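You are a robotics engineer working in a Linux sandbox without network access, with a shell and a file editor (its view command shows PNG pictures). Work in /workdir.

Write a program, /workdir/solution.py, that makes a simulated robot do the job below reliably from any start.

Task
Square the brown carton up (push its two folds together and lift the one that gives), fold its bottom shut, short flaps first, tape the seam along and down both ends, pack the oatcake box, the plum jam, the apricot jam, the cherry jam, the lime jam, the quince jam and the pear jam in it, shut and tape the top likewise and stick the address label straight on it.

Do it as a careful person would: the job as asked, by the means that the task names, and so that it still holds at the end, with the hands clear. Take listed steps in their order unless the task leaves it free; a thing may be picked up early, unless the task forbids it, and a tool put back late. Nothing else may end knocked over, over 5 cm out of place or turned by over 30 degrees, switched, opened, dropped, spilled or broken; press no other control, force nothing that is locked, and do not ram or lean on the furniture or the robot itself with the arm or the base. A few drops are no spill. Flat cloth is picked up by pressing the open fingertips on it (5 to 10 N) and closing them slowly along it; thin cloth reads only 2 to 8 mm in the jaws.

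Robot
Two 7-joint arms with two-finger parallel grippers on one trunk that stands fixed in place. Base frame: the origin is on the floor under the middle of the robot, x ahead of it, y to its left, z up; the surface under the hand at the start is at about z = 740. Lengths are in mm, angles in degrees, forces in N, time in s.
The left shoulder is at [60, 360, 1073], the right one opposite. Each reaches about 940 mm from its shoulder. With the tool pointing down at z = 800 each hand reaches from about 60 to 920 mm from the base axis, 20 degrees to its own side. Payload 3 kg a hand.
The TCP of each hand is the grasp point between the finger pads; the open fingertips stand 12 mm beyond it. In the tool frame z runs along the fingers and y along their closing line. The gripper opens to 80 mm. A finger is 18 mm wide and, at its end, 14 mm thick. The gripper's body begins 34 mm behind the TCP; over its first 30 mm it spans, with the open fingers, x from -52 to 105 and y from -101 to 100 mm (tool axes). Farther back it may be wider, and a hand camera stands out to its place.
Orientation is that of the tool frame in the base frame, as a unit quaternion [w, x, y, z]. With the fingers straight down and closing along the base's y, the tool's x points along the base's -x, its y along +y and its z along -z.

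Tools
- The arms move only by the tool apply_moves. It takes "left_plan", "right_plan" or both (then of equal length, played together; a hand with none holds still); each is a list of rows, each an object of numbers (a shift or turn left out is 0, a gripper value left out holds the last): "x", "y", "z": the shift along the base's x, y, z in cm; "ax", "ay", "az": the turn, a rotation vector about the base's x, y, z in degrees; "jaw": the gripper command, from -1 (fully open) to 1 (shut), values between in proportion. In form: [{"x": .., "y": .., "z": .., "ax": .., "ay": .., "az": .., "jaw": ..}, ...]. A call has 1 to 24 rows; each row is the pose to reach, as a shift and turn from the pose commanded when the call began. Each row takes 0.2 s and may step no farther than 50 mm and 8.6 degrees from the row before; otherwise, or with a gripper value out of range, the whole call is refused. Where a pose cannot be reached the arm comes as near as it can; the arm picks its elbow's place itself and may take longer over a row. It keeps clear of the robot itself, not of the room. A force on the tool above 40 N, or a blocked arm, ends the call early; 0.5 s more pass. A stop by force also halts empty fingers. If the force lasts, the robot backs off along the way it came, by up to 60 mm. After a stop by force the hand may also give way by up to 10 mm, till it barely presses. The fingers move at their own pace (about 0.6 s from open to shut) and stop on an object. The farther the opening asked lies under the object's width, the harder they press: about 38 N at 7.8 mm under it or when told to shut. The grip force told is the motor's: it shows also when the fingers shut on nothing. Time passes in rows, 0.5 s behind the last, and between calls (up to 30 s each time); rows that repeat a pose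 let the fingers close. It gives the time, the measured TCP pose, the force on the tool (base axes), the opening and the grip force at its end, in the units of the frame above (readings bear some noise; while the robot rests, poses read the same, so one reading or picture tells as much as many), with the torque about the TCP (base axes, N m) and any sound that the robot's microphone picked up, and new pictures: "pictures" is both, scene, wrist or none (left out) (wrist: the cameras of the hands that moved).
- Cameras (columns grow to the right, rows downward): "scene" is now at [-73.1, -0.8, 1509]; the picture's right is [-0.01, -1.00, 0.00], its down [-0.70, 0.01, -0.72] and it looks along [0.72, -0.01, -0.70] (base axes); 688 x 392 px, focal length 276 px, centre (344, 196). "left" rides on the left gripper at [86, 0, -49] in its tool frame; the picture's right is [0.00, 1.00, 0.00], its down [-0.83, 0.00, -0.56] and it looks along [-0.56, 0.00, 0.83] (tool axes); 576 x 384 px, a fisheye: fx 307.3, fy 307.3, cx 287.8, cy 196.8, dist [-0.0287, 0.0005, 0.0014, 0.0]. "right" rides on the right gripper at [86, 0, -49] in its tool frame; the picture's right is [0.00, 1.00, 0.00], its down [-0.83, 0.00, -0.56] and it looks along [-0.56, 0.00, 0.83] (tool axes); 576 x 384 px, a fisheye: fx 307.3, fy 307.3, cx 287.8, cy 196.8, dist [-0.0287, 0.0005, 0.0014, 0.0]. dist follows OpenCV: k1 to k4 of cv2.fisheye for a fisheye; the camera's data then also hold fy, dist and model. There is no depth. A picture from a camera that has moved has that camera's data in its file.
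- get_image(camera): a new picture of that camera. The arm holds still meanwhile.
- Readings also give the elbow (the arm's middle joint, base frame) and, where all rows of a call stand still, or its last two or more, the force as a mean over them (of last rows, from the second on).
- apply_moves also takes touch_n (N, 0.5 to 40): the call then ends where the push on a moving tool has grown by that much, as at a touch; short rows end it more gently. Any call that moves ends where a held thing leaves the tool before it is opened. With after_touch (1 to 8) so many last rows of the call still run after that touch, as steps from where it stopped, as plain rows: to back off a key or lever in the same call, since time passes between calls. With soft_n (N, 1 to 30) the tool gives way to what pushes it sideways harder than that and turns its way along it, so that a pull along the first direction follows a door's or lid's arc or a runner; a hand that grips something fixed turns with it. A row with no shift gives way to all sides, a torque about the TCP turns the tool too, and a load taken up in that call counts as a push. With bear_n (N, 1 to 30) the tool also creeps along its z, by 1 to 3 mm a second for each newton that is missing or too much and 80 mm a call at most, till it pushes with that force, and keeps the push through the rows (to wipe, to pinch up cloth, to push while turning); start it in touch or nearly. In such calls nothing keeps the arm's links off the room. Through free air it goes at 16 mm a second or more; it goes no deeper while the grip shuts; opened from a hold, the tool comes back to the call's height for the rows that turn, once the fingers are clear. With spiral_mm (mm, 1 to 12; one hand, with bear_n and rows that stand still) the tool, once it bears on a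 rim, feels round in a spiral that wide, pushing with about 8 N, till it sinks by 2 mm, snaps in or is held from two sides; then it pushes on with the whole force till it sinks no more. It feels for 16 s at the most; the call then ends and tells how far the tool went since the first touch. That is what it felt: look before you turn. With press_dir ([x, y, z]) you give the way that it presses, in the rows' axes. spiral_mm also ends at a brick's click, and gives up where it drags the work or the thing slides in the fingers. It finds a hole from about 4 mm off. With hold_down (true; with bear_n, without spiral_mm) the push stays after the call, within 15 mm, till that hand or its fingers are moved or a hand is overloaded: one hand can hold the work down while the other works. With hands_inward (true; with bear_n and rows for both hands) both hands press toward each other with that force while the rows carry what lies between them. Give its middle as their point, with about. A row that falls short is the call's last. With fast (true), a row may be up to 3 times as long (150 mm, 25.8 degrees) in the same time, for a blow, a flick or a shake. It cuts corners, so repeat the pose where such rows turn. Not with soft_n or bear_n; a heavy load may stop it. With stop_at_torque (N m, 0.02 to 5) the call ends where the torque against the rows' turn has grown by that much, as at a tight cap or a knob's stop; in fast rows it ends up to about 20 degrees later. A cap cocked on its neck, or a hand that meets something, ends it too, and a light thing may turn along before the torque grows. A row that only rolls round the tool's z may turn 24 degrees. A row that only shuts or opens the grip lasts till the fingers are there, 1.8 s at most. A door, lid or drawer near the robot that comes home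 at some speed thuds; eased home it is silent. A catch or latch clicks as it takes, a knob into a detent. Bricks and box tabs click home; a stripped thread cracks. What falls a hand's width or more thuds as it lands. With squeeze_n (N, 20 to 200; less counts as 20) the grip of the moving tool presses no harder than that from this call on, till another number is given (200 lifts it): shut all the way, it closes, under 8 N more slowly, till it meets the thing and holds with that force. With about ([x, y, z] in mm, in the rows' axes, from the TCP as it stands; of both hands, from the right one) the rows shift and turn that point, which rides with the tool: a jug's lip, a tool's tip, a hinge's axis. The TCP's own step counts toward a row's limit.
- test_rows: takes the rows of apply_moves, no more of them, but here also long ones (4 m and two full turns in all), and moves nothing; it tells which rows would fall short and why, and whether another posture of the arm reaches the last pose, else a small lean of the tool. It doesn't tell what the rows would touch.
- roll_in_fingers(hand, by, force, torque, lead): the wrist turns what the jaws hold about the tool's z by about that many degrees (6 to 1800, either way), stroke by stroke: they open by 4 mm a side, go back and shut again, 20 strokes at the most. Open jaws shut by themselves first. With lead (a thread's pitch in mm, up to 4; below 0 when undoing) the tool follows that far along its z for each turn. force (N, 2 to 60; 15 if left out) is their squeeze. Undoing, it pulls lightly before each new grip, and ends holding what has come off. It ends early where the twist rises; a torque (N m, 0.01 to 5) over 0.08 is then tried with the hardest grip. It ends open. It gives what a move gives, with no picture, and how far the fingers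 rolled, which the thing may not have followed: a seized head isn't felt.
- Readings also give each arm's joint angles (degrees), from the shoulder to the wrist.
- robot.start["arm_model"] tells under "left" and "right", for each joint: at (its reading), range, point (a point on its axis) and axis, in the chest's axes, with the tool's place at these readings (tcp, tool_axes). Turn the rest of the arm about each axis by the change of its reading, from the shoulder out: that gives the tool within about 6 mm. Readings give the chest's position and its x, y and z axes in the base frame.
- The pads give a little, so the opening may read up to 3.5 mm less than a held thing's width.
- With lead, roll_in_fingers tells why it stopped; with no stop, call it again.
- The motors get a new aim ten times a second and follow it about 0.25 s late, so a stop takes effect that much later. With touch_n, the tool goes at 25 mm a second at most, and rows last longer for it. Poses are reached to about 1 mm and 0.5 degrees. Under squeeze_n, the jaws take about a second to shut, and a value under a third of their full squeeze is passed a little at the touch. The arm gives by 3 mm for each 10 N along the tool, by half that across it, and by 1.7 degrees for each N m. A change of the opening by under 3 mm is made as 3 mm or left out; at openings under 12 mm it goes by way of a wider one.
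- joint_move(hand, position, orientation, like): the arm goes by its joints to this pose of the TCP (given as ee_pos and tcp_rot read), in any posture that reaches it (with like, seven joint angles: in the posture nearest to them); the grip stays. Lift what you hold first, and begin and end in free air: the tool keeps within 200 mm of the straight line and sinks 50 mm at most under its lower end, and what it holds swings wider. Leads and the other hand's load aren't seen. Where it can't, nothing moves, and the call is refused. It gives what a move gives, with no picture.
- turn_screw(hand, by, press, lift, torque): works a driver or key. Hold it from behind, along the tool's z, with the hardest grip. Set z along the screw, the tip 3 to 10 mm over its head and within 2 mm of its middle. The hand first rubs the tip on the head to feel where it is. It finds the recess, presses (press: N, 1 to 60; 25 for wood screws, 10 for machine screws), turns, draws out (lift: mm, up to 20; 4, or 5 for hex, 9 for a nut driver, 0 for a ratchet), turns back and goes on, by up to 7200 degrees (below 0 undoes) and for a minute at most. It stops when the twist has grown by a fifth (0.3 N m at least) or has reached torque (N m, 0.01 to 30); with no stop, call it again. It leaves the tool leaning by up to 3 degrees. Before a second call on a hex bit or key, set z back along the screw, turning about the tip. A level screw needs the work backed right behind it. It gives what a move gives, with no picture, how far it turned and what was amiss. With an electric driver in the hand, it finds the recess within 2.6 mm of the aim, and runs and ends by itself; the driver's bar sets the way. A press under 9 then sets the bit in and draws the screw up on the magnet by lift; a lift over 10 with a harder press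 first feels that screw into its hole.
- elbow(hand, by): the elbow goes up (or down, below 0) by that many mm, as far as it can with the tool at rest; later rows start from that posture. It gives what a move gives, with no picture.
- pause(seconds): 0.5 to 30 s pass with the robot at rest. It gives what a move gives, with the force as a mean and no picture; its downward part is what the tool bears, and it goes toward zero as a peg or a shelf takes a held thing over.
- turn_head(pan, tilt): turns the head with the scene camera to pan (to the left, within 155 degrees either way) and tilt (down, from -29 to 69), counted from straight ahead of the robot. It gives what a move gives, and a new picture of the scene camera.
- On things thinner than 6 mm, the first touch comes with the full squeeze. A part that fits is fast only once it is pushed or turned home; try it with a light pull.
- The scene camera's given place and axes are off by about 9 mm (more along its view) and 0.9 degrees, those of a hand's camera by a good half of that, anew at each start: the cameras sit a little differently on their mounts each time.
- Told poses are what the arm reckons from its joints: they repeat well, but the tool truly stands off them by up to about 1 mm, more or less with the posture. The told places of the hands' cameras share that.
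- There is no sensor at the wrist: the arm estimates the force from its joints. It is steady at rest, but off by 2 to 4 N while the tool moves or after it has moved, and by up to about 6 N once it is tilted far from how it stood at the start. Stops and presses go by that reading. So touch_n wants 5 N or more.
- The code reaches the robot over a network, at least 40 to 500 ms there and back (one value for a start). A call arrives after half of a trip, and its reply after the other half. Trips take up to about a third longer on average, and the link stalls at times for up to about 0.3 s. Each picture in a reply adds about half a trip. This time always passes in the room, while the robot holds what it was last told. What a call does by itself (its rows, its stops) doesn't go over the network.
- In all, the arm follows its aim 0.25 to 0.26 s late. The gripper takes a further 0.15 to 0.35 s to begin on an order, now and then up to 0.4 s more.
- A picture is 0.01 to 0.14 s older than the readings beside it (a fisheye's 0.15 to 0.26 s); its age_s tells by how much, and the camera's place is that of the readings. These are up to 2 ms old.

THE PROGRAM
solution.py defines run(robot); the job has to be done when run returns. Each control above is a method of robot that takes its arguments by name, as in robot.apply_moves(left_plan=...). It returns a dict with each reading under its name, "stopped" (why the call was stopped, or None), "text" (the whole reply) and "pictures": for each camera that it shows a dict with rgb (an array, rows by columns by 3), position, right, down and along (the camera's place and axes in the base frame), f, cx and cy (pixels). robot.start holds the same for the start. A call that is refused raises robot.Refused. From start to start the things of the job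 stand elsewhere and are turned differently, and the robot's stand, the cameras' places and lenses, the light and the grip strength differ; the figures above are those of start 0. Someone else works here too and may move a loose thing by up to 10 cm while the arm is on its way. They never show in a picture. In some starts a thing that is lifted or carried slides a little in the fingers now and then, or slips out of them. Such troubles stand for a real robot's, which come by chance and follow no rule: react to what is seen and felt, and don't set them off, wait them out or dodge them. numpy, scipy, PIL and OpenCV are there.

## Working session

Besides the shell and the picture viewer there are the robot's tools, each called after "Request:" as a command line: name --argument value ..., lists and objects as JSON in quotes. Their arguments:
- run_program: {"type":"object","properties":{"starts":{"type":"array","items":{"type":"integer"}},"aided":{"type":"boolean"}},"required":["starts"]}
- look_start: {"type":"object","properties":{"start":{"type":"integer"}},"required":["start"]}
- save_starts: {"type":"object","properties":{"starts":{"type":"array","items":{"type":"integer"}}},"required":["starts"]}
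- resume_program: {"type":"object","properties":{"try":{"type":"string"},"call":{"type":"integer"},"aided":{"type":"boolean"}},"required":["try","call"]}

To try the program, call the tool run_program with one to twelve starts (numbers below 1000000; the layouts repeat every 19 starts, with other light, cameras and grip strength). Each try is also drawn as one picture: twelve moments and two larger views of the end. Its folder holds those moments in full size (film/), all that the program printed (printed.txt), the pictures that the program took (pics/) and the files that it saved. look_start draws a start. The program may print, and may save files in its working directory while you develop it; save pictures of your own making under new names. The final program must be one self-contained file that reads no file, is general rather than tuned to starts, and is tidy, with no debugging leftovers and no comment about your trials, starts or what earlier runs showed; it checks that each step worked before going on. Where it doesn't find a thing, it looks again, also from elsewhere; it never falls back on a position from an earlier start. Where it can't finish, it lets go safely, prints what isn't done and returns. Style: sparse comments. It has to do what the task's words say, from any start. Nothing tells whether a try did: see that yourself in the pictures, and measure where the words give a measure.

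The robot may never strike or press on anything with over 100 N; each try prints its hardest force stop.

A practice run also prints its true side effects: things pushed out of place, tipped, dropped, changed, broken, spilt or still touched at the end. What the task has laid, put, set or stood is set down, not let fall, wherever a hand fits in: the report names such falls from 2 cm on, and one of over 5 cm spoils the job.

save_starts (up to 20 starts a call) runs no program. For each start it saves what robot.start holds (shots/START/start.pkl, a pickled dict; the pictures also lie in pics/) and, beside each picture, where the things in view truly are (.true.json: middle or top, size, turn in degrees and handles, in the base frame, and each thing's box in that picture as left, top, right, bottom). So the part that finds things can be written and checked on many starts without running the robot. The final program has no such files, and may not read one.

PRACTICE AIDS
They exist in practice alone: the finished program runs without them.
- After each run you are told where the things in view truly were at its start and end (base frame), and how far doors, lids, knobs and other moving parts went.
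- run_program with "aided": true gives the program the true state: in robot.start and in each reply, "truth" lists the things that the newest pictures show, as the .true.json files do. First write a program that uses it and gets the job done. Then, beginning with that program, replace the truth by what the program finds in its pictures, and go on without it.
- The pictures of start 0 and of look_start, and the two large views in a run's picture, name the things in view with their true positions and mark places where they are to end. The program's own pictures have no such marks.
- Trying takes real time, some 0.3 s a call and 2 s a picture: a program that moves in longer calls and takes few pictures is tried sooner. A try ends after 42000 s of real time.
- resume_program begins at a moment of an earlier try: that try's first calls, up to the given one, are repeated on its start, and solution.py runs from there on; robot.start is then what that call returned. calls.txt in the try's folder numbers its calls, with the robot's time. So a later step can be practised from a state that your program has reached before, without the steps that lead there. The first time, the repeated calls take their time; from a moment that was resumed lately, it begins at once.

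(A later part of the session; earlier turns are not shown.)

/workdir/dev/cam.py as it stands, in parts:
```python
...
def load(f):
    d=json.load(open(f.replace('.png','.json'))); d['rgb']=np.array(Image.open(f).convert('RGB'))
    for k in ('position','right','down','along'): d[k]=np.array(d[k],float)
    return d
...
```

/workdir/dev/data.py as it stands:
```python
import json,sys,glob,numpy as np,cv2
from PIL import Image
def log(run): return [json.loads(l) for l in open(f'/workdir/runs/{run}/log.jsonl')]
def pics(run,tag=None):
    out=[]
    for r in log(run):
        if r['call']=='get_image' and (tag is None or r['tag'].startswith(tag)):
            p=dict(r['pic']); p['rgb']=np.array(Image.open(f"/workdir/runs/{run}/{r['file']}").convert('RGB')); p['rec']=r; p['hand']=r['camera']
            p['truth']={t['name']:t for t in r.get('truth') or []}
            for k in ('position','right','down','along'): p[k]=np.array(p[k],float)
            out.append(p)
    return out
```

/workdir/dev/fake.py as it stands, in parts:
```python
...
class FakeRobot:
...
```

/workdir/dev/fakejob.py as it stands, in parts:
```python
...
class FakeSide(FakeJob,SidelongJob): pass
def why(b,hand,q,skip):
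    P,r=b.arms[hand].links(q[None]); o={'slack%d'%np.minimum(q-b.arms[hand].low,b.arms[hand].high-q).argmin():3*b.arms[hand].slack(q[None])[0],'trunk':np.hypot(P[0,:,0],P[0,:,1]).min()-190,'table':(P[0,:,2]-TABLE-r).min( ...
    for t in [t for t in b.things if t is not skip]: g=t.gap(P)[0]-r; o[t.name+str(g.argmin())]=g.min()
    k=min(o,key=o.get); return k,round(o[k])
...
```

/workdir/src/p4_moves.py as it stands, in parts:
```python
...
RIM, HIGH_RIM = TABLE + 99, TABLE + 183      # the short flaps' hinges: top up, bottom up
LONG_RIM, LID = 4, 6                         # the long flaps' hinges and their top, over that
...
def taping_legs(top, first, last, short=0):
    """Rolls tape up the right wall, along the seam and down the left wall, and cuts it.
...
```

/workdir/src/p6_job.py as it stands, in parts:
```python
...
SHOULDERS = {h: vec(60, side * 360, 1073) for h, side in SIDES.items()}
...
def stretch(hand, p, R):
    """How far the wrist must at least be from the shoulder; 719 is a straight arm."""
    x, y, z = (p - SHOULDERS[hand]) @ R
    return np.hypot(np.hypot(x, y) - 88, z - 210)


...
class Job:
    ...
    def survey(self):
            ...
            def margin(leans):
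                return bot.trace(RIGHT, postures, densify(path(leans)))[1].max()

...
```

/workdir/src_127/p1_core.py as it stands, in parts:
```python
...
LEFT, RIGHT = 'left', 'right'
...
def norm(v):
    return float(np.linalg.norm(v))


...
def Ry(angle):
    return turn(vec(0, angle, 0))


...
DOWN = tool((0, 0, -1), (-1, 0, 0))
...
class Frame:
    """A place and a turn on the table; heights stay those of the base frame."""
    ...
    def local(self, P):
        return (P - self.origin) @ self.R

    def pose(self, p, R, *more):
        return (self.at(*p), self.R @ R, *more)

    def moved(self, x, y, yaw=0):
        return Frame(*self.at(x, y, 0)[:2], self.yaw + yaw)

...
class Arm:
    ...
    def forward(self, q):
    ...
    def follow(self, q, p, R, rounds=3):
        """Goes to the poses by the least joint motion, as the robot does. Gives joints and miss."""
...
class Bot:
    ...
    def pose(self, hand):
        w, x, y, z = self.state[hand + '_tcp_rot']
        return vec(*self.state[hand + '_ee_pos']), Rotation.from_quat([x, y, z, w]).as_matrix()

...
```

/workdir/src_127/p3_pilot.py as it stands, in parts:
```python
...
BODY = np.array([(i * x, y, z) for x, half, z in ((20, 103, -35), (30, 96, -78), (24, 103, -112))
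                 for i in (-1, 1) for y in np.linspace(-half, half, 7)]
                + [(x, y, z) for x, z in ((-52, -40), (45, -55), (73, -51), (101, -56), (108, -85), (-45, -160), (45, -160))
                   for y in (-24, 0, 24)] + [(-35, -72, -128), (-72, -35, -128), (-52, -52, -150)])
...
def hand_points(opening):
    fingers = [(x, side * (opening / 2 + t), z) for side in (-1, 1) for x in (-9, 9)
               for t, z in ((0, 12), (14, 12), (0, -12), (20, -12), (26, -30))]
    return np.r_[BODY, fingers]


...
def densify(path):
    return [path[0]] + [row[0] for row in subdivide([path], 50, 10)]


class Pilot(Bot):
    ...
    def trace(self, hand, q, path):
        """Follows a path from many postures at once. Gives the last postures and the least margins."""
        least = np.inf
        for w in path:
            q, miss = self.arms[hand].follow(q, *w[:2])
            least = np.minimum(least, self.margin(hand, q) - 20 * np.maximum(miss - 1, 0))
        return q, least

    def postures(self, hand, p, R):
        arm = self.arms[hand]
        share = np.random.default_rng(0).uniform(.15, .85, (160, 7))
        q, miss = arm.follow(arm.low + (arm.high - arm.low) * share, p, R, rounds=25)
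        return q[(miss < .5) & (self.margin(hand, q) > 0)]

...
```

```bash
cd /workdir/dev; cat fakejob.py lib.py; cat T5.json | head -c 1500; echo; cat t112.py; nproc
```

```text
import lib
def _req(c,m):
    if not c and any(k in m for k in ('safe way','out of reach','no place','no room')): raise Trouble(m)
lib.require=_req; lib.lies_flat_at=lambda *a:True; lib.tape_gaps=lambda *a:0; lib.LABEL.fit=lambda *a:None
class FakeJob(Job):
    carton=None
    def look(s,*hands): s.robot.t+=1; return [None]*len(hands)
    def survey(s):
        b=s.bot; T={}
        for m in [int(x) for x in os.listdir('/workdir/shots') if int(x)%19==s.n]: T.update(layout(m))
        if s.n==5: T.update(json.load(open('/workdir/dev/T5.json')))
        F=trueframes(T); gun=F.get('blue tape gun')
        for k,d in (('left wall',-120),('back wall',85)):
            if 'brown carton '+k in T: W=T['brown carton '+k]; F['brown carton']=Frame(*W['centre'][:2],wrap(bearing(W['axis'])-180)).moved(0,d)
        G={3:(861,-356,-1),7:(879,-380,-7),11:(946,-294,22),13:(835,-279,13),14:(856,-295,4)}.get(s.n,(834,-371+(100 if s.n in(4,8) else 0),10))
        F['blue tape gun']=gun if s.n==5 else Frame(*G).moved(-43,-17)
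        b.table,b.half_width=find_table([View(p,table_colour(p),np.zeros(6)) for p in s.robot.start['pictures'].values()])
        for x,y,z,yaw,pitch in SURVEY: s.stand_at({h:(vec(x,k*y,z),Rz(k*yaw)@Ry(pitch)@DOWN) for h,k in SIDES.items()},b.table)
        if s.n==5: b.table,b.half_width=Frame(435,266,46),600
        s.box,s.label,s.gun,s.carton=(Thing(k,F[n]) for k,n in((BOX,'oatcake box'),(LABEL,'address label'),(GUN,'blue tape gun'),(FLAT,'brown carton')))
        s.label.frame=s.label.frame.moved(0,0,wrap(s.label.frame.yaw,180)-s.label.frame.yaw); s.carton.frame=Frame(s.carton.frame.x,s.carton.frame.y,wrap(s.carton.frame.yaw))
        jars=[]
        for n in JAMS: t=Thing(JAR,Frame(F[n+' jam'].x,F[n+' jam'].y,0)); t.name=n+' jam'; jars.append(t)
        b.things=[s.box,s.label,s.gun,s.carton]+jars; s.goods=[s.box]+jars; s.settle()
    def refind(s,thing,*a,**k):
        if thing.kind is LABEL and s.bot.opening[LEFT]==0: return False
        s.robot.target=thing
        for h in SIDES: s.robot.minw[h]={JAR:49,BOX:39,GUN:22,FALLEN_BOX:59}.get(thing.kind,0)
        return True
    def look_over(s): s.stand_at({h:(vec(40,k*310,1050),DOWN) for h,k in SIDES.items()},s.bot.table)
    def fit_carton(s,shape,angles,choices=()): return s.carton.frame,angles,1
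    def find_stuck_label(s): s.inspect(TOP_UP,SHUT); return s.carton.frame.moved(44*s.flap,30,90 if s.n%2 else -90)
    def put_on_table(s,*a,**k): s.puts=getattr(s,'puts',0)+1; return Job.put_on_table(s,*a,**k)
class FakeSide(FakeJob,SidelongJob): pass
def why(b,hand,q,skip):
    P,r=b.arms[hand].links(q[None]); o={'slack%d'%np.minimum(q-b.arms[hand].low,b.arms[hand].high-q).argmin():3*b.arms[hand].slack(q[None])[0],'trunk':np.hypot(P[0,:,0],P[0,:,1]).min()-190,'table':(P[0,:,2]-TABLE-r).min(),'wall':((b.half_width+15-abs(b.table.local(P)[0,:,1]))-r).min()}
    for t in [t for t in b.things if t is not skip]: g=t.gap(P)[0]-r; o[t.name+str(g.argmin())]=g.min()
    k=min(o,key=o.get); return k,round(o[k])
def explain(b,hand,path,skip=None):
    m,_,top,entry,_,Q=b.plan(hand,path,None); onward=densify([entry]+path); Q=b.postures(hand,*entry[:2]); o=f'{hand} plan {m:.0f} from {b.aim[hand][0]} q {b.joints(hand)} entry {entry[0]} room {b.room_along(hand,[top]+swing(hand,top,entry)):.0f} n={len(Q)}'
    if len(Q):
        M=b.trace(hand,Q,onward)[1]; q=Q[M.argmax()]; o+=f' best {M.max():.0f} {q}'; w=[]
        for i,x in enumerate(onward): q,miss=b.arms[hand].follow(q[None],*x[:2]); q=q[0]; w.append((why(b,hand,q,skip)[::-1],i,round(miss[0])))
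        o+=f' {min(w)} of {len(onward)} miss {max(x[2] for x in w)}'
    return o
_travel=Pilot.travel
def travel(b,paths,frame=BASE,like=None,detour=False,skip=None):
    try: return _travel(b,paths,frame,like,detour)
    except Trouble as e:
        raise Trouble(str(e)+''.join('\n      '+explain(b,h,[frame.pose(*w) for w in p],skip) for h,p in paths.items()))
Pilot.travel=travel
_choose=Job.choose
def choose(s,hand,options,thing):
    c=_choose(s,hand,options,thing)
    if c is None and len(options)<=4:
        for f,g in options[:2]:
            p,R,o=f.pose(*g)
            s.robot.warn.insert(0,f"CHOOSE {thing.name} room{s.bot.room_along(hand,[(p+UP*z,R) for z in (0,20,50,100)],opening=o,skip=thing):.0f} stretch{norm(p-210*R[:,2]-SHOULDERS[hand]):.0f} "+explain(s.bot,hand,[f.pose(*offset(g,0,0,z)) for z in (45,0,45)]))
    return c
FakeJob.choose=choose
if os.environ.get('V'):
  _t2=Pilot.travel
  def travel2(b,paths,frame=BASE,like=None,detour=False):
    for h,p in paths.items():
        w=b.plan(h,[frame.pose(*x) for x in p],like)
        if w.arc or len(w.postures):
            import lib; A=lib.AMPLE; lib.AMPLE=-999; m0=b.plan(h,[frame.pose(*x) for x in p],None).margin; lib.AMPLE=A
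            print(h[0],'arc' if w.arc else 'JM ',b.robot.where()[-40:],'%.0f->%.0f'%(m0,w.margin),b.joints(h).round(),w.postures[0].round() if len(w.postures) else len(w.arc))
    return _t2(b,paths,frame,like,detour)
  Pilot.travel=travel2

def plot(job,P=None,f='/workdir/v/a.png'):
    xs,ys=np.arange(1200,200,-2),np.arange(760,-660,-2); G=np.dstack([*np.meshgrid(xs,ys,indexing='ij'),np.full((len(xs),len(ys)),TABLE)])
    im=np.full(G.shape,255,np.uint8); L=job.bot.table.local(G); im[(L[...,0]>0)&(abs(L[...,1])<job.bot.half_width)]=(200,230,200)
    for t in job.bot.things: im[t.gap(G)<=0]={JAR:(200,150,0),BOX:(255,255,0),GUN:(0,0,255),LABEL:(0,0,0),FLAT:(170,120,80)}[t.kind]
    for h in SIDES: im[abs(np.linalg.norm((G-SHOULDERS[h])[...,:2],axis=2)-760)<1.5]=(0,150,0)
    for p in [] if P is None else P: cv2.circle(im,(int((760-p[1])/2),int((1200-p[0])/2)),1,(255,0,0),-1)
    return im
import glob
for _f in sorted(glob.glob('/workdir/src/p[0-9]_*.py')): exec(compile(open(_f).read(),_f,'exec'))
from data import *
import pickle,time,os
np.set_printoptions(precision=1,suppress=True,linewidth=220)
def save(im,f='/workdir/v/a.png'): Image.fromarray(np.uint8(im)).save(f)
def trueframes(T):
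    o={}
    for n,t in T.items():
        if n.endswith(' jam') or n=='oatcake box': o[n]=Frame(*t['centre'][:2],t['yaw'])
        elif n=='address label': o[n]=Frame(*t['centre'][:2],t['yaw']+90)
        elif n=='blue tape gun': o[n]=Frame(*t['handles'][0][:2],t['yaw']).moved(50,0)
        elif n=='brown carton': o[n]=Frame(*t['centre'][:2],t['yaw']+90).moved(0,-85)
    return o
def err(f,t,period=360): return 'None' if f is None else str(vec(*t.local(f.origin)[:2],wrap(f.yaw-t.yaw,period)))
{"oatcake box": {"name": "oatcake box", "centre": [323.0, 628.0, 770.0], "size": [100.0, 40.0, 60.0], "yaw": 107.0, "tilt": 0, "foot_top_z": [740.0, 800.0]}, "brown carton inside": {"name": "brown carton inside", "top": [558.0, 540.0, 828.0], "size": [228.0, 158.0], "yaw": -50.0}, "plum jam": {"name": "plum jam", "centre": [411.0, 362.0, 772.0], "size": [50.0, 50.0, 64.0], "yaw": -14.0, "tilt": 0, "foot_top_z": [740.0, 804.0]}, "apricot jam": {"name": "apricot jam", "centre": [291.0, 507.0, 772.0], "size": [50.0, 50.0, 64.0], "yaw": 135.0, "tilt": 0, "foot_top_z": [740.0, 804.0]}, "cherry jam": {"name": "cherry jam", "centre": [255.0, 766.0, 772.0], "size": [50.0, 50.0, 64.0], "yaw": 53.0, "tilt": 0, "foot_top_z": [740.0, 804.0]}, "lime jam": {"name": "lime jam", "centre": [709.0, 136.0, 772.0], "size": [50.0, 50.0, 64.0], "yaw": 39.0, "tilt": 0, "foot_top_z": [740.0, 804.0]}, "quince jam": {"name": "quince jam", "centre": [807.0, 29.0, 772.0], "size": [50.0, 50.0, 64.0], "yaw": 22.0, "tilt": 0, "foot_top_z": [740.0, 804.0]}, "pear jam": {"name": "pear jam", "centre": [735.0, 278.0, 772.0], "size": [50.0, 50.0, 64.0], "yaw": -35.0, "tilt": 0, "foot_top_z": [740.0, 804.0]}, "address label": {"name": "address label", "centre": [444.0, 736.0, 815.0], "size": [76.0, 114.0, 0.0], "yaw":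 -50.0, "tilt": 0, "foot_top_z": [814.0, 816.0]}, "brown carton left bottom flap": {"name": "brown carton left bottom flap", "centre": [500.0, 538.0, 749.0], "handles": [[491.0, 495.0, 750.0]], "mov
from fake import *
import re
T=Frame(435,266,46); l0=T.local(SHOULDERS[RIGHT])[1]
for x,l,yaw in product((65,),(-20,0,20),(28,30,32)):
    f=T.moved(x,l0+l,yaw-46); o=[]
    for rim in HIGH_RIM,RIM:
        o+=['tape',*['%.0f'%max(stretch(RIGHT,*f.pose(*w)[:2]) for w in sum(taping_legs(rim+LID,*le),[])) for le in((36,-66),(50,-75))]]
        for dip in 12,30:
            L=tumbling_legs(-1,f,f,rim-20,rim-20,(0,0),(dip,dip),rim-20); o+=['d%d'%dip,*['%.0f'%max(stretch(RIGHT,*w[:2]) for w in P) for P in L[:3]]]
    print((x,l,yaw),*o)
for f in sorted(glob.glob('/workdir/runs/12[34]*/log.jsonl')):
    last=None; taped=False; o=[]
    for r in map(json.loads,open(f)):
        if 'run_tape' in r.get('where',''): taped=True
        if r['call']=='say' and r['text'].startswith('CARTON') and 'true' in r['text']:
            v=np.array([float(x) for x in re.findall(r'-?\d+\.?\d*',r['text'].split('true')[1])][:3])
            if taped: o.append((v-last).round())
            last=v; taped=False
    print(f.split('/')[3][-3:],*o,end=' | ')
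2
```

View /workdir/shots/5/pics/000_scene.png

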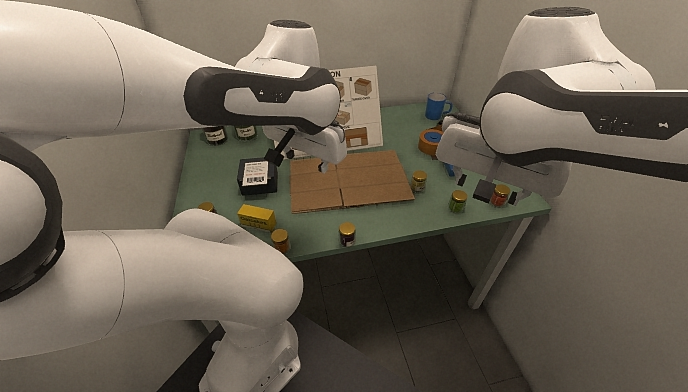

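```bash
cd /workdir/dev; cat > t113.py <<'E'
from fake import *
r=FakeRobot(5); job=FakeSide(r); r.job=job; job.n=5; job.survey(); b=job.bot
b.things=[]
print('taping',job.taping.x,job.taping.y,job.taping.yaw,'work',job.work.x,job.work.y,job.work.yaw)
f=job.taping
for rim in HIGH_RIM,RIM:
  for leans in (36,-66),(18,-66),(50,-75):
    path=[f.pose(*w) for w in sum(taping_legs(rim+LID,*leans),[])]
    Q=b.postures(RIGHT,*path[0][:2]); M=b.trace(RIGHT,Q,densify(path))[1]
    o=np.argsort(-M)[:3]
    print(rim,leans,len(Q),M[o],Q[o].round(0).tolist())
    q=Q[o[0]]; w=[]
    for i,x in enumerate(densify(path)):
        q,miss=b.arms[RIGHT].follow(q[None],*x[:2]); q=q[0]; w.append((why(b,RIGHT,q,None)[::-1],i,round(miss[0])))
    print('    ',min(w),len(w),max(x[2] for x in w))
print(path[0][0], f.local(path[0][0]))
E
OMP_NUM_THREADS=1 python3 t113.py
```

```text
taping 608.1958404198564 193.2778452524015 30.0 work 549.9082134963746 291.27046001305075 21.0
923.0 (36, -66) 0 [] []Traceback (most recent call last):
  File "/workdir/dev/t113.py", line 12, in <module>
    q=Q[o[0]]; w=[]
        ~^^^
IndexError: index 0 is out of bounds for axis 0 with size 0
```

```bash
cd /workdir/dev; cat > t113.py <<'E'
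from fake import *
r=FakeRobot(5); job=FakeSide(r); r.job=job; job.n=5; job.survey(); b=job.bot
b.things=[]
print('taping',job.taping.x,job.taping.y,job.taping.yaw,'work',job.work.x,job.work.y,job.work.yaw)
arm=b.arms[RIGHT]
for f in job.taping,Frame(700,-50,-6):
  for rim in HIGH_RIM,:
    path=[f.pose(*w) for w in sum(taping_legs(rim+LID,36,-66),[])]
    for w in path:
        share = np.random.default_rng(0).uniform(.15, .85, (160, 7))
        q, miss = arm.follow(arm.low + (arm.high - arm.low) * share, *w[:2], rounds=25); q=q[miss<.5]
        m=b.margin(RIGHT,q) if len(q) else []
        print(w[0],w[1][:,2],round(stretch(RIGHT,*w[:2])),len(q),*((m.max().round(),why(b,RIGHT,q[m.argmax()],None),q[m.argmax()].round()) if len(q) else ()))
E
OMP_NUM_THREADS=1 python3 t113.py
```

```text
taping 608.1958404198564 193.2778452524015 30.0 work 549.9082134963746 291.27046001305075 21.0
[ 718.8    1.7 1205.9] [0.9 0.5 0.1] 554 0
[ 733.7  -24.1 1163.5] [0.9 0.5 0.1] 553 0
[ 757.   -64.5 1003.8] [0.9 0.4 0.1] 539 71 5.0 ('slack4', 5) [ 143.  -62. -112.  107.  162.   45.   -6.]
[ 745.5  -44.6 1003.8] [0.9 0.4 0.1] 537 72 4.0 ('slack4', 4) [-38.  69.  72. 107. 163.  45. -15.]
[ 739.5  -34.2 1003.8] [0.9 0.4 0.1] 536 73 2.0 ('wall', 2) [-38.  72.  74. 108. 163.  46. -19.]
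[ 739.5  -34.2 1028.8] [0.9 0.4 0.1] 536 60 -13.0 ('wall', -13) [-42.  98.  88. 106. 163.  38. -47.]
[ 739.5  -34.2 1052.8] [0.9 0.4 0.1] 538 0
[ 733.9  -24.4 1079. ] [0.9 0.4 0.1] 539 0
[ 731.3  -20.  1088. ] [0.9 0.4 0.1] 540 0
[ 723.1   -5.7 1098.6] [0.9 0.5 0.1] 541 0
[ 716.6    5.6 1098.6] [0.9 0.5 0.1] 540 0
[ 708.1   20.3 1102.4] [0.9 0.5 0.1] 539 0
[ 692.3   47.5 1115.8] [0.9 0.5 0.1] 540 0
[ 647.3  125.6 1117.9] [0.9 0.5 0.1] 542 48 10.0 ('slack4', 10) [  68.   23.  -30.  105. -161.   42.    4.]
[ 576.5  248.2 1123.9] [0.8 0.5 0.1] 573 66 33.0 ('slack4', 33) [  37.   28.   19.   97. -153.   47.  -51.]
[ 510.4  362.6 1109. ] [0.8 0.6 0.1] 625 90 47.0 ('slack4', 47) [  37.   43.   33.   83. -148.   52.  -83.]
[ 471.9  429.3 1043.3] [0.8 0.6 0. ] 664 52 37.0 ('slack4', 37) [  42.   58.   40.   69. -152.   53. -122.]
[ 468.9  434.5 1042.8] [0.8 0.6 0. ] 667 52 35.0 ('trunk', 35) [  42.   59.   40.   68. -152.   53. -122.]
[ 466.4  438.9 1042.8] [0.8 0.6 0. ] 670 53 32.0 ('slack4', 32) [  41.   61.   43.   67. -153.   54. -124.]
[ 462.9  444.9 1040.8] [0.8 0.6 0. ] 674 53 33.0 ('slack4', 33) [  42.   62.   43.   65. -153.   53. -125.]
[ 460.4  449.2 1034.8] [0.8 0.6 0. ] 677 53 31.0 ('trunk', 31) [  43.   63.   43.   63. -153.   53. -125.]
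[ 459.9  450.1 1023.8] [0.8 0.6 0. ] 678 52 30.0 ('trunk', 30) [  44.   64.   42.   63. -154.   54. -124.]
[ 462.4  445.8 1020.8] [0.8 0.6 0. ] 676 52 30.0 ('slack4', 30) [  43.   64.   42.   64. -154.   54. -123.]
[ 465.4  440.6 1014.8] [0.8 0.6 0. ] 673 52 27.0 ('slack4', 27) [  42.   63.   42.   66. -155.   54. -122.]
[ 466.4  438.9 1007.8] [0.8 0.6 0. ] 672 51 29.0 ('trunk', 29) [  44.   62.   38.   66. -153.   54. -120.]
[466.4 438.9 974.8] [0.8 0.6 0. ] 675 51 26.0 ('slack4', 26) [  45.   66.   37.   65. -155.   55. -118.]
[ 502.   377.3 1038.3] [0.8 0.6 0.1] 633 54 31.0 ('slack4', 31) [  38.   51.   35.   81. -154.   57.  -83.]
[ 469.5  433.6 1023.3] [0.8 0.6 0.1] 668 62 30.0 ('slack4', 30) [  43.   61.   39.   68. -154.   57.  -99.]
[ 490.9  396.5 1203. ] [0.8 0.5 0.1] 653 66 56.0 ('slack4', 56) [  33.   47.   49.   72. -145.   51.  -96.]
[ 667.6   90.4 1234.6] [0.8 0.5 0.1] 557 0
[ 676.9 -270.  1205.9] [ 1.  -0.1  0.1] 412 91 35.0 ('slack4', 35) [   6.   -8.    6.  130. -152.   43.  -14.]
[ 673.8 -299.7 1163.5] [ 1.  -0.1  0.1] 400 66 23.0 ('slack4', 23) [ -51.  -11.   58.  133. -156.   44.    9.]
[ 668.9 -346.  1003.8] [ 1.  -0.2  0.1] 387 82 25.0 ('slack4', 25) [-106.  -29.  113.  138. -156.   59.   49.]
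[ 671.3 -323.1 1003.8] [ 1.  -0.2  0.1] 390 86 34.0 ('slack4', 34) [  75.   28.  -65.  137. -153.   59.   46.]
[ 672.5 -311.2 1003.8] [ 1.  -0.2  0.1] 391 86 37.0 ('slack4', 37) [  73.   26.  -62.  137. -152.   59.   44.]
[ 672.5 -311.2 1028.8] [ 1.  -0.2  0.1] 390 88 35.0 ('slack4', 35) [-101.  -25.  111.  137. -152.   56.   42.]
[ 672.5 -311.2 1052.8] [ 1.  -0.2  0.1] 389 63 31.0 ('slack4', 31) [ -96.  -21.  106.  137. -154.   54.   39.]
[ 673.7 -300.  1079. ] [ 1.  -0.2  0.1] 391 66 27.0 ('slack4', 27) [  82.    9.  -72.  137. -155.   56.   22.]
[ 674.3 -294.9 1088. ] [ 1.  -0.2  0.1] 393 66 32.0 ('trunk', 32) [  94.   20.  -84.  136. -153.   50.   29.]
[ 676.  -278.5 1098.6] [ 1.  -0.2  0.1] 396 67 31.0 ('slack4', 31) [  83.    4.  -71.  136. -154.   56.   10.]
[ 677.3 -265.6 1098.6] [ 1.  -0.2  0.1] 399 66 37.0 ('slack4', 37) [  82.    5.  -68.  135. -152.   55.   10.]
[ 679.1 -248.6 1102.4] [ 1.  -0.1  0.1] 403 63 41.0 ('slack4', 41) [  77.    5.  -62.  134. -150.   56.    4.]
[ 682.4 -217.4 1115.8] [ 1.  -0.1  0.1] 413 68 49.0 ('slack4', 49) [  76.    5.  -58.  132. -148.   55.   -8.]
[ 691.8 -127.7 1117.9] [ 1.  -0.1  0.1] 448 91 78.0 ('slack4', 78) [  47.   10.  -20.  124. -138.   57.  -19.]
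[ 706.6   13.1 1123.9] [ 1.  -0.1  0.1] 526 111 95.0 ('slack4', 95) [  24.   21.   15.  107. -132.   62.  -60.]
[ 720.4  144.5 1109. ] [ 1.  -0.   0.1] 617 78 97.0 ('trunk', 97) [  28.   40.   23.   84. -130.   65.  -88.]
[ 728.5  221.1 1043.3] [1. 0. 0.] 674 64 94.0 ('slack4', 94) [  33.   58.   27.   64. -133.   64. -125.]
[ 729.1  227.  1042.8] [1. 0. 0.] 678 64 89.0 ('slack4', 89) [  33.   59.   27.   62. -132.   64. -126.]
[ 729.6  232.  1042.8] [1. 0. 0.] 682 64 84.0 ('slack4', 84) [  31.   61.   32.   60. -136.   65. -128.]
[ 730.4  239.  1040.8] [1. 0. 0.] 688 64 75.0 ('slack4', 75) [  31.   64.   36.   57. -139.   66. -130.]
[ 730.9  244.  1034.8] [1. 0. 0.] 692 64 68.0 ('slack4', 68) [  31.   66.   37.   55. -140.   66. -131.]
[ 731.   244.9 1023.8] [1. 0. 0.] 694 64 66.0 ('slack4', 66) [  31.   68.   38.   54. -142.   66. -131.]
[ 730.5  240.  1020.8] [1. 0. 0.] 690 64 72.0 ('slack4', 72) [  31.   66.   36.   56. -140.   66. -129.]
[ 729.9  234.  1014.8] [1. 0. 0.] 686 65 79.0 ('slack4', 79) [  33.   64.   30.   58. -136.   65. -126.]
[ 729.6  232.  1007.8] [1. 0. 0.] 685 63 80.0 ('slack4', 80) [  33.   64.   30.   59. -137.   65. -126.]
[729.6 232.  974.8] [1. 0. 0.] 688 64 75.0 ('slack4', 75) [  34.   67.   28.   57. -137.   66. -124.]
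[ 722.2  161.3 1038.3] [ 1.  -0.   0.1] 631 77 94.0 ('slack4', 94) [  31.   48.   21.   80. -133.   68.  -86.]
[ 729.   226.  1023.3] [ 1.  -0.   0.1] 682 74 85.0 ('slack4', 85) [  34.   62.   28.   60. -136.   67. -104.]
[ 724.5  183.4 1203. ] [ 1.  -0.   0.1] 657 91 103.0 ('trunk', 103) [  25.   43.   34.   71. -129.   65.  -98.]
[ 687.6 -168.1 1234.6] [ 1.  -0.1  0.1] 448 94 73.0 ('slack4', 73) [ -44.   -7.   63.  121. -140.   40.  -39.]
```

```bash
cd /workdir/dev; python3 - <<'E'
import pickle,numpy as np
s=pickle.load(open('/workdir/shots/5/start.pkl','rb'))
m=s['arm_model']['right']
for k in m: print(k,np.round(m[k],2).tolist())
E
cat t111.py | head -40
```

```text
at [45.98, -1.44, 4.82, 114.91, 0.16, 66.49, 50.77]
range [[-164.0, 164.0], [-99.0, 99.0], [-164.0, 164.0], [6.0, 174.0], [-164.0, 164.0], [-33.0, 179.0], [-209.0, 119.0]]
point [[60.0, -360.0, 0.0], [60.0, -360.0, 0.0], [54.5, -365.7, 315.9], [106.6, -301.8, 318.0], [350.1, -3.5, 240.7], [350.1, -3.5, 240.7], [405.8, 64.7, 133.7]]
axis [[0.0, 0.0, 1.0], [-0.72, 0.69, 0.0], [-0.02, -0.02, 1.0], [-0.77, 0.63, -0.0], [0.58, 0.71, -0.4], [-0.77, 0.63, 0.0], [0.0, 0.0, -1.0]]
from fake import *
T=Frame(435,266,46); l0=T.local(SHOULDERS[RIGHT])[1]
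legs=opening_legs(-1,0,(0,0,0)); names='down meet lift letgo over stop back'.split()
for x,l,yaw in product((70,90),(-60,0,60,110),(30,38,46,54)):
    f=T.moved(x,l0+l,yaw-46)
    print((x,l,yaw),*['%s %3.0f'%(n,max(stretch(RIGHT,*f.pose(*w)[:2]) for w in P)) for n,P in zip(names,legs)])
print('mirrored')
legs=opening_legs(1,0,(0,0,0))
for x,l,yaw in product((110,),(50,100),(18,24,30)):
    f=T.moved(x,l0+l,yaw-46+180)
    print((x,l,yaw),*['%s %3.0f'%(n,max(stretch(RIGHT,*f.pose(*w)[:2]) for w in P)) for n,P in zip(names[:4],legs)], max(stretch(RIGHT,*w[:2]) for w in sum(tumbling_legs(1,f.moved(0,-47),f.moved(20,-47),**TURN_UP),[])).round())Traceback (most recent call last):
  File "<stdin>", line 4, in <module>
    return _wrapfunc(a, 'round', decimals=decimals, out=out)
    return _wrapit(obj, method, *args, **kwds)
    result = getattr(arr, method)(*args, **kwds)
numpy._core._exceptions._UFuncOutputCastingError: Cannot cast ufunc 'multiply' output from dtype('float64') to dtype('bool') with casting rule 'same_kind'
```

```bash
cd /workdir/dev; cat > t114.py <<'E'
from fake import *
import lib
r=FakeRobot(5); job=FakeSide(r); r.job=job; job.n=5; job.survey(); b=job.bot
b.things=[]
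T=b.table; l0=T.local(SHOULDERS[RIGHT])[1]
def ev(a):
    pitch,x,l,yaw=a
    lib.GUN_HOLD=Ry(pitch)@DOWN
    f=T.moved(x,l0+l,yaw-46); o=[]
    for rim in HIGH_RIM,RIM:
        path=[f.pose(*w) for w in sum(taping_legs(rim+LID,36,-66)[:-1],[])]
        st=max(stretch(RIGHT,*w[:2]) for w in path)
        Q=b.postures(RIGHT,*path[0][:2])
        if not len(Q) or st>720: o.append(f'st{st:.0f} n{len(Q)}'); continue
        M=b.trace(RIGHT,Q,densify(path))[1]; o.append(f'st{st:.0f} {M.max():.0f} {Q[M.argmax()].round()}')
    return a,o
from multiprocessing import Pool
with Pool(2) as p:
    for a,o in p.imap(ev,list(product((7,-4,-14,20,30),(68,),(-10,-60,-110),(14,20,26,32)))): print(a,*o,flush=True)
E
OMP_NUM_THREADS=1 python3 t114.py
```

```text
(7, 68, -10, 14) st754 n52 st763 n52
(7, 68, -10, 20) st726 n47 st735 n24
(7, 68, -10, 26) st697 n0 st708 n0
(7, 68, -10, 32) st669 n0 st680 n0
(7, 68, -60, 14) st739 n48 st748 n37
(7, 68, -60, 20) st710 n0 st720 n0
(7, 68, -60, 26) st682 n0 st693 n0
(7, 68, -60, 32) st654 n0 st666 n0
(7, 68, -110, 14) st727 n38 st736 n10
(7, 68, -110, 20) st698 n0 st709 n0
(7, 68, -110, 26) st670 n0 st682 n0
(7, 68, -110, 32) st643 -2403 [  8.  22.  15.  91. 161.  30.  20.] st655 0 [ 19.  26.   2.  97. 164.  41.  21.]
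(-4, 68, -10, 14) st773 n56 st781 n55
(-4, 68, -10, 20) st741 n50 st749 n38
(-4, 68, -10, 26) st708 -940 [ -29.   23.   63.  101. -160.   21.  -31.] st718 n0
(-4, 68, -10, 32) st676 -660 [ -36.   49.   80.   95. -158.   20.  -61.] st687 n0
(-4, 68, -60, 14) st755 n55 st764 n53
(-4, 68, -60, 20) st723 n26 st732 n7
(-4, 68, -60, 26) st691 -777 [ -39.   40.   76.   97. -159.   21.  -50.] st701 n0
(-4, 68, -60, 32) st659 -477 [ -33.   46.   73.   87. -164.   12.  -51.] st670 -1361 [ 61.  28. -41.  98. 160.  31.  43.]
(-4, 68, -110, 14) st741 n45 st749 n25
(-4, 68, -110, 20) st708 -886 [ -44.   40.   77.  100. -156.   25.  -53.] st718 n0
(-4, 68, -110, 26) st676 -599 [ -36.   41.   70.   90. -164.   15.  -46.] st687 -1633 [ 68.  33. -53.  99. 164.  31.  48.]
(-4, 68, -110, 32) st645 -314 [ -35.   59.   78.   81. -155.    9.  -74.] st657 -1248 [ 27.  26.  -6.  92. 154.  27.  34.]
(-14, 68, -10, 14) st796 n62 st803 n54
(-14, 68, -10, 20) st761 n68 st769 n37
(-14, 68, -10, 26) st726 n67 st734 n26
(-14, 68, -10, 32) st690 -14 [ -14.   28.   46.   85. -150.   -0.  -43.] st699 -290 [ -21.   36.   56.   92. -163.   10.  -38.]
(-14, 68, -60, 14) st777 n64 st784 n50
(-14, 68, -60, 20) st742 n75 st749 n41
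(-14, 68, -60, 26) st706 -26 [ -36.   38.   70.   94. -132.   12.  -74.] st714 -409 [ -20.   30.   50.   95. -164.   12.  -30.]
(-14, 68, -60, 32) st671 -33 [ -19.   35.   49.   79. -141.   -3.  -57.] st681 -116 [ -38.   71.   84.   94. -141.   21.  -99.]
(-14, 68, -110, 14) st761 n95 st768 n31
(-14, 68, -110, 20) st725 n70 st733 n31
(-14, 68, -110, 26) st690 -54 [ -21.   32.   47.   82. -143.   -1.  -52.] st699 -245 [ -37.   52.   71.   92. -148.   15.  -71.]
(-14, 68, -110, 32) st654 -80 [ -12.   39.   43.   66. -163.  -11.  -35.] st665 -92 [ -25.   49.   59.   78. -161.    1.  -53.]
(20, 68, -10, 14) st743 n47 st752 n47
(20, 68, -10, 20) st718 -815 [  92.   19.  -64.  116. -159.   52.    8.] st728 n37
(20, 68, -10, 26) st694 n0 st703 -8 [-38.  62.  79. 115. 164.  61. -43.]
(20, 68, -10, 32) st670 -11 [-34.  98. 104. 101. 161.  35. -79.] st679 0 [-29.  47.  67. 109. 164.  57. -23.]
(20, 68, -60, 14) st730 n34 st739 n25
(20, 68, -60, 20) st706 -92 [ -93.  -25.  114.  112. -163.   50.   17.] st715 -19 [-43.  67.  81. 116. 164.  63. -49.]
(20, 68, -60, 26) st681 n0 st691 -4 [-37.  53.  73. 111. 164.  58. -31.]
(20, 68, -60, 32) st657 0 [-35.  45.  73. 100. 164.  44. -21.] st665 0 [-24.  39.  55. 105. 163.  56. -10.]
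(20, 68, -110, 14) st720 n25 st730 n16
(20, 68, -110, 20) st696 n0 st705 -19 [-43.  59.  77. 112. 164.  59. -39.]
(20, 68, -110, 26) st672 -24 [-43.  63.  86. 101. 163.  42. -42.] st680 0 [-32.  44.  62. 106. 164.  56. -18.]
(20, 68, -110, 32) st647 0 [-19.  30.  47.  96. 163.  46.   1.] st655 0 [-20.  38.  47. 100. 160.  54.  -3.]
(30, 68, -10, 14) st740 n59 st749 n57
(30, 68, -10, 20) st718 -36 [-41.  78.  92. 117. 156.  67. -62.] st726 n49
(30, 68, -10, 26) st695 0 [-38.  55.  81. 113. 163.  66. -38.] st703 0 [-30.  51.  68. 115. 162.  76. -29.]
(30, 68, -10, 32) st671 0 [-31.  43.  70. 107. 164.  63. -21.] st679 1 [-34.  68.  76. 108. 148.  62. -35.]
(30, 68, -60, 14) st729 n44 st737 n47
(30, 68, -60, 20) st706 -10 [-42.  58.  83. 115. 164.  68. -42.] st714 0 [-36.  54.  70. 117. 162.  77. -34.]
(30, 68, -60, 26) st683 0 [-37.  47.  75. 109. 164.  64. -28.] st690 0 [-27.  44.  59. 112. 164.  74. -19.]
(30, 68, -60, 32) st657 0 [-26.  37.  59. 103. 163.  61. -10.] st665 7 [-32.  58.  68. 104. 150.  63. -23.]
(30, 68, -110, 14) st721 n42 st728 n49
(30, 68, -110, 20) st697 -8 [-42.  52.  78. 110. 164.  65. -34.] st705 0 [-34.  48.  63. 112. 163.  75. -25.]
(30, 68, -110, 26) st673 0 [-33.  41.  65. 104. 164.  62. -17.] st680 0 [-24.  42.  52. 107. 163.  72. -13.]
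(30, 68, -110, 32) st645 3 [-33.  49.  68.  97. 154.  54. -15.] st655 12 [-27.  51.  58.  99. 151.  64. -12.]
```

```bash
cd /workdir/dev; cat > t115.py <<'E'
from fake import *
import lib
r=FakeRobot(5); job=FakeSide(r); r.job=job; job.n=5; job.survey(); b=job.bot
b.things=[]
T=b.table; l0=T.local(SHOULDERS[RIGHT])[1]
GP=np.r_[hand_points(22)[np.r_[BODY[:,2],np.zeros(20)]>-115],np.array([(x,0,0) for x in (50,105)])]
def selfgap(q):
    tcp,R,P,X=b.arms[LEFT].forward(q[None]); H=tcp[0]+GP@R[0].T
    d=X[0,4]*np.sign((P[0,3]-P[0,4])@X[0,4]); F=P[0,4]+np.linspace(0,384,20)[:,None]*d
    return np.linalg.norm(H[:,None]-F,axis=2).min()
def ev(a):
    x,l,yaw=a
    f=T.moved(x,l0+l,yaw-46+180); o=[]
    for rim in HIGH_RIM,RIM:
        path=[f.pose(*w) for w in sum(taping_legs(rim+LID,36,-66)[:-1],[])]
        st=max(stretch(LEFT,*w[:2]) for w in path)
        Q=b.postures(LEFT,*path[0][:2])
        if not len(Q) or st>720: o.append(f'st{st:.0f} n{len(Q)}'); continue
        M=b.trace(LEFT,Q,densify(path))[1]; q=Q[M.argmax()]; g=[]; qs=[]
        for w in densify(path): q=b.arms[LEFT].follow(q[None],*w[:2])[0][0]; g.append(selfgap(q)); qs.append(q)
        o.append(f'st{st:.0f} {M.max():.0f} {Q[M.argmax()].round()} self{min(g):.0f} q6max {np.max(qs,0)[5]:.0f}')
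    return a,o
from multiprocessing import Pool
with Pool(2) as p:
    for a,o in p.imap(ev,list(product((98,),(100,170,240,310),(-10,5,20,35,50,65)))): print(a,*o,flush=True)
E
OMP_NUM_THREADS=1 python3 t115.py
```

```text
(98, 100, -10) st734 n37 st747 n58
(98, 100, 5) st745 n91 st759 n82
(98, 100, 20) st763 n108 st775 n109
(98, 100, 35) st769 n104 st780 n102
(98, 100, 50) st763 n95 st773 n95
(98, 100, 65) st745 n87 st755 n89
(98, 170, -10) st692 45 [-12.  45.   9.  59. -71. 164. -70.] self14 q6max 164 st706 46 [  6.  50. -22.  65. -46. 150. -65.] self23 q6max 164
(98, 170, 5) st683 27 [-20.  40.   9.  65. -48. 170. -49.] self11 q6max 170 st698 52 [-15.  43.  -0.  71. -34. 160. -39.] self26 q6max 160
(98, 170, 20) st704 -151 [ -8.  31. -18.  79. -22. 166. -38.] self8 q6max 172 st718 -11 [ -7.  35. -19.  85. -14. 157. -31.] self25 q6max 159
(98, 170, 35) st714 -657 [  2.  23. -36.  94.  -0. 164. -22.] self15 q6max 165 st726 n102
(98, 170, 50) st712 -734 [-153.  -18.  111.  110.   17.  161.   -9.] self13 q6max 179 st723 n93
(98, 170, 65) st699 -796 [-134.  -58.   83.  123.  -10.  167.  -76.] self6 q6max 179 st710 -396 [-11.   0. -32. 135.  32. 138.  14.] self64 q6max 138
(98, 240, -10) st655 70 [ -6.  35.  -9.  77. -59. 151. -67.] self32 q6max 156 st670 81 [ -1.  40. -17.  80. -47. 144. -58.] self47 q6max 147
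(98, 240, 5) st628 61 [-15.  31.  -6.  81. -48. 158. -55.] self25 q6max 159 st643 81 [-10.  36. -13.  85. -37. 150. -47.] self37 q6max 151
(98, 240, 20) st647 53 [-14.  25. -16.  88. -30. 161. -43.] self20 q6max 161 st663 70 [ -9.  31. -22.  94. -22. 151. -37.] self32 q6max 154
(98, 240, 35) st661 18 [ -8.  18. -30.  99. -12. 161. -28.] self23 q6max 161 st675 36 [ -2.  26. -38. 105.  -8. 150. -30.] self29 q6max 156
(98, 240, 50) st665 0 [-11.   7. -35. 113.   9. 158.  -4.] self27 q6max 158 st678 17 [ -6.  15. -39. 118.   7. 148. -12.] self45 q6max 148
(98, 240, 65) st657 -96 [  2. -11. -53. 130.  29. 149.  24.] self37 q6max 150 st669 11 [-15.   1. -36. 133.  21. 141.   7.] self60 q6max 141
(98, 310, -10) st624 88 [ -5.  28. -16.  88. -59. 143. -65.] self44 q6max 150 st639 81 [ -1.  34. -22.  91. -49. 136. -57.] self61 q6max 140
(98, 310, 5) st604 79 [-19.  25.  -7.  90. -51. 152. -56.] self38 q6max 153 st620 81 [ -1.  33. -30.  95. -39. 140. -54.] self46 q6max 146
(98, 310, 20) st593 73 [-15.  22. -20.  95. -39. 154. -49.] self32 q6max 155 st611 81 [ -5.  29. -34. 100. -29. 144. -47.] self31 q6max 152
(98, 310, 35) st612 59 [-15.  16. -28. 103. -24. 157. -37.] self32 q6max 157 st628 81 [ -8.  23. -37. 108. -18. 146. -36.] self34 q6max 152
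(98, 310, 50) st621 35 [ -6.   9. -45. 112.  -7. 158. -21.] self30 q6max 158 st636 54 [ -5.  17. -47. 118.  -6. 146. -25.] self36 q6max 151
(98, 310, 65) st620 19 [-14.  -6. -44. 125.  13. 155.   8.] self33 q6max 155 st634 38 [ -7.   4. -51. 131.   8. 144.  -5.] self47 q6max 144
```

```bash
cd /workdir/src; grep -n "GUN" p2_view.py | head; sed -n '/^def gun/,/^GUN/p' p2_view.py | head -50; ls /workdir/runs | tail -5; ls /workdir/runs/127*150*/ /workdir/runs/127*150*/film 2>/dev/null | head -40
```

```text
244:GUN = Kind('tape gun', 'blue', [oblong(-44.4, 0, TABLE + 43.7, 131, 21, 7), disc(79, 27, TABLE + 55, 37)], [False, True],
127_start155
127_start156
127_start158
127_start159
127_start160
/workdir/runs/127_start150/:
calls.txt
film
film.png
pics
printed.txt
solution.py

/workdir/runs/127_start150/film:
00_0s.png
01_34s.png
02_77s.png
03_134s.png
04_191s.png
05_273s.png
06_382s.png
07_523s.png
08_678s.png
09_842s.png
10_994s.png
11_1139s.png
```

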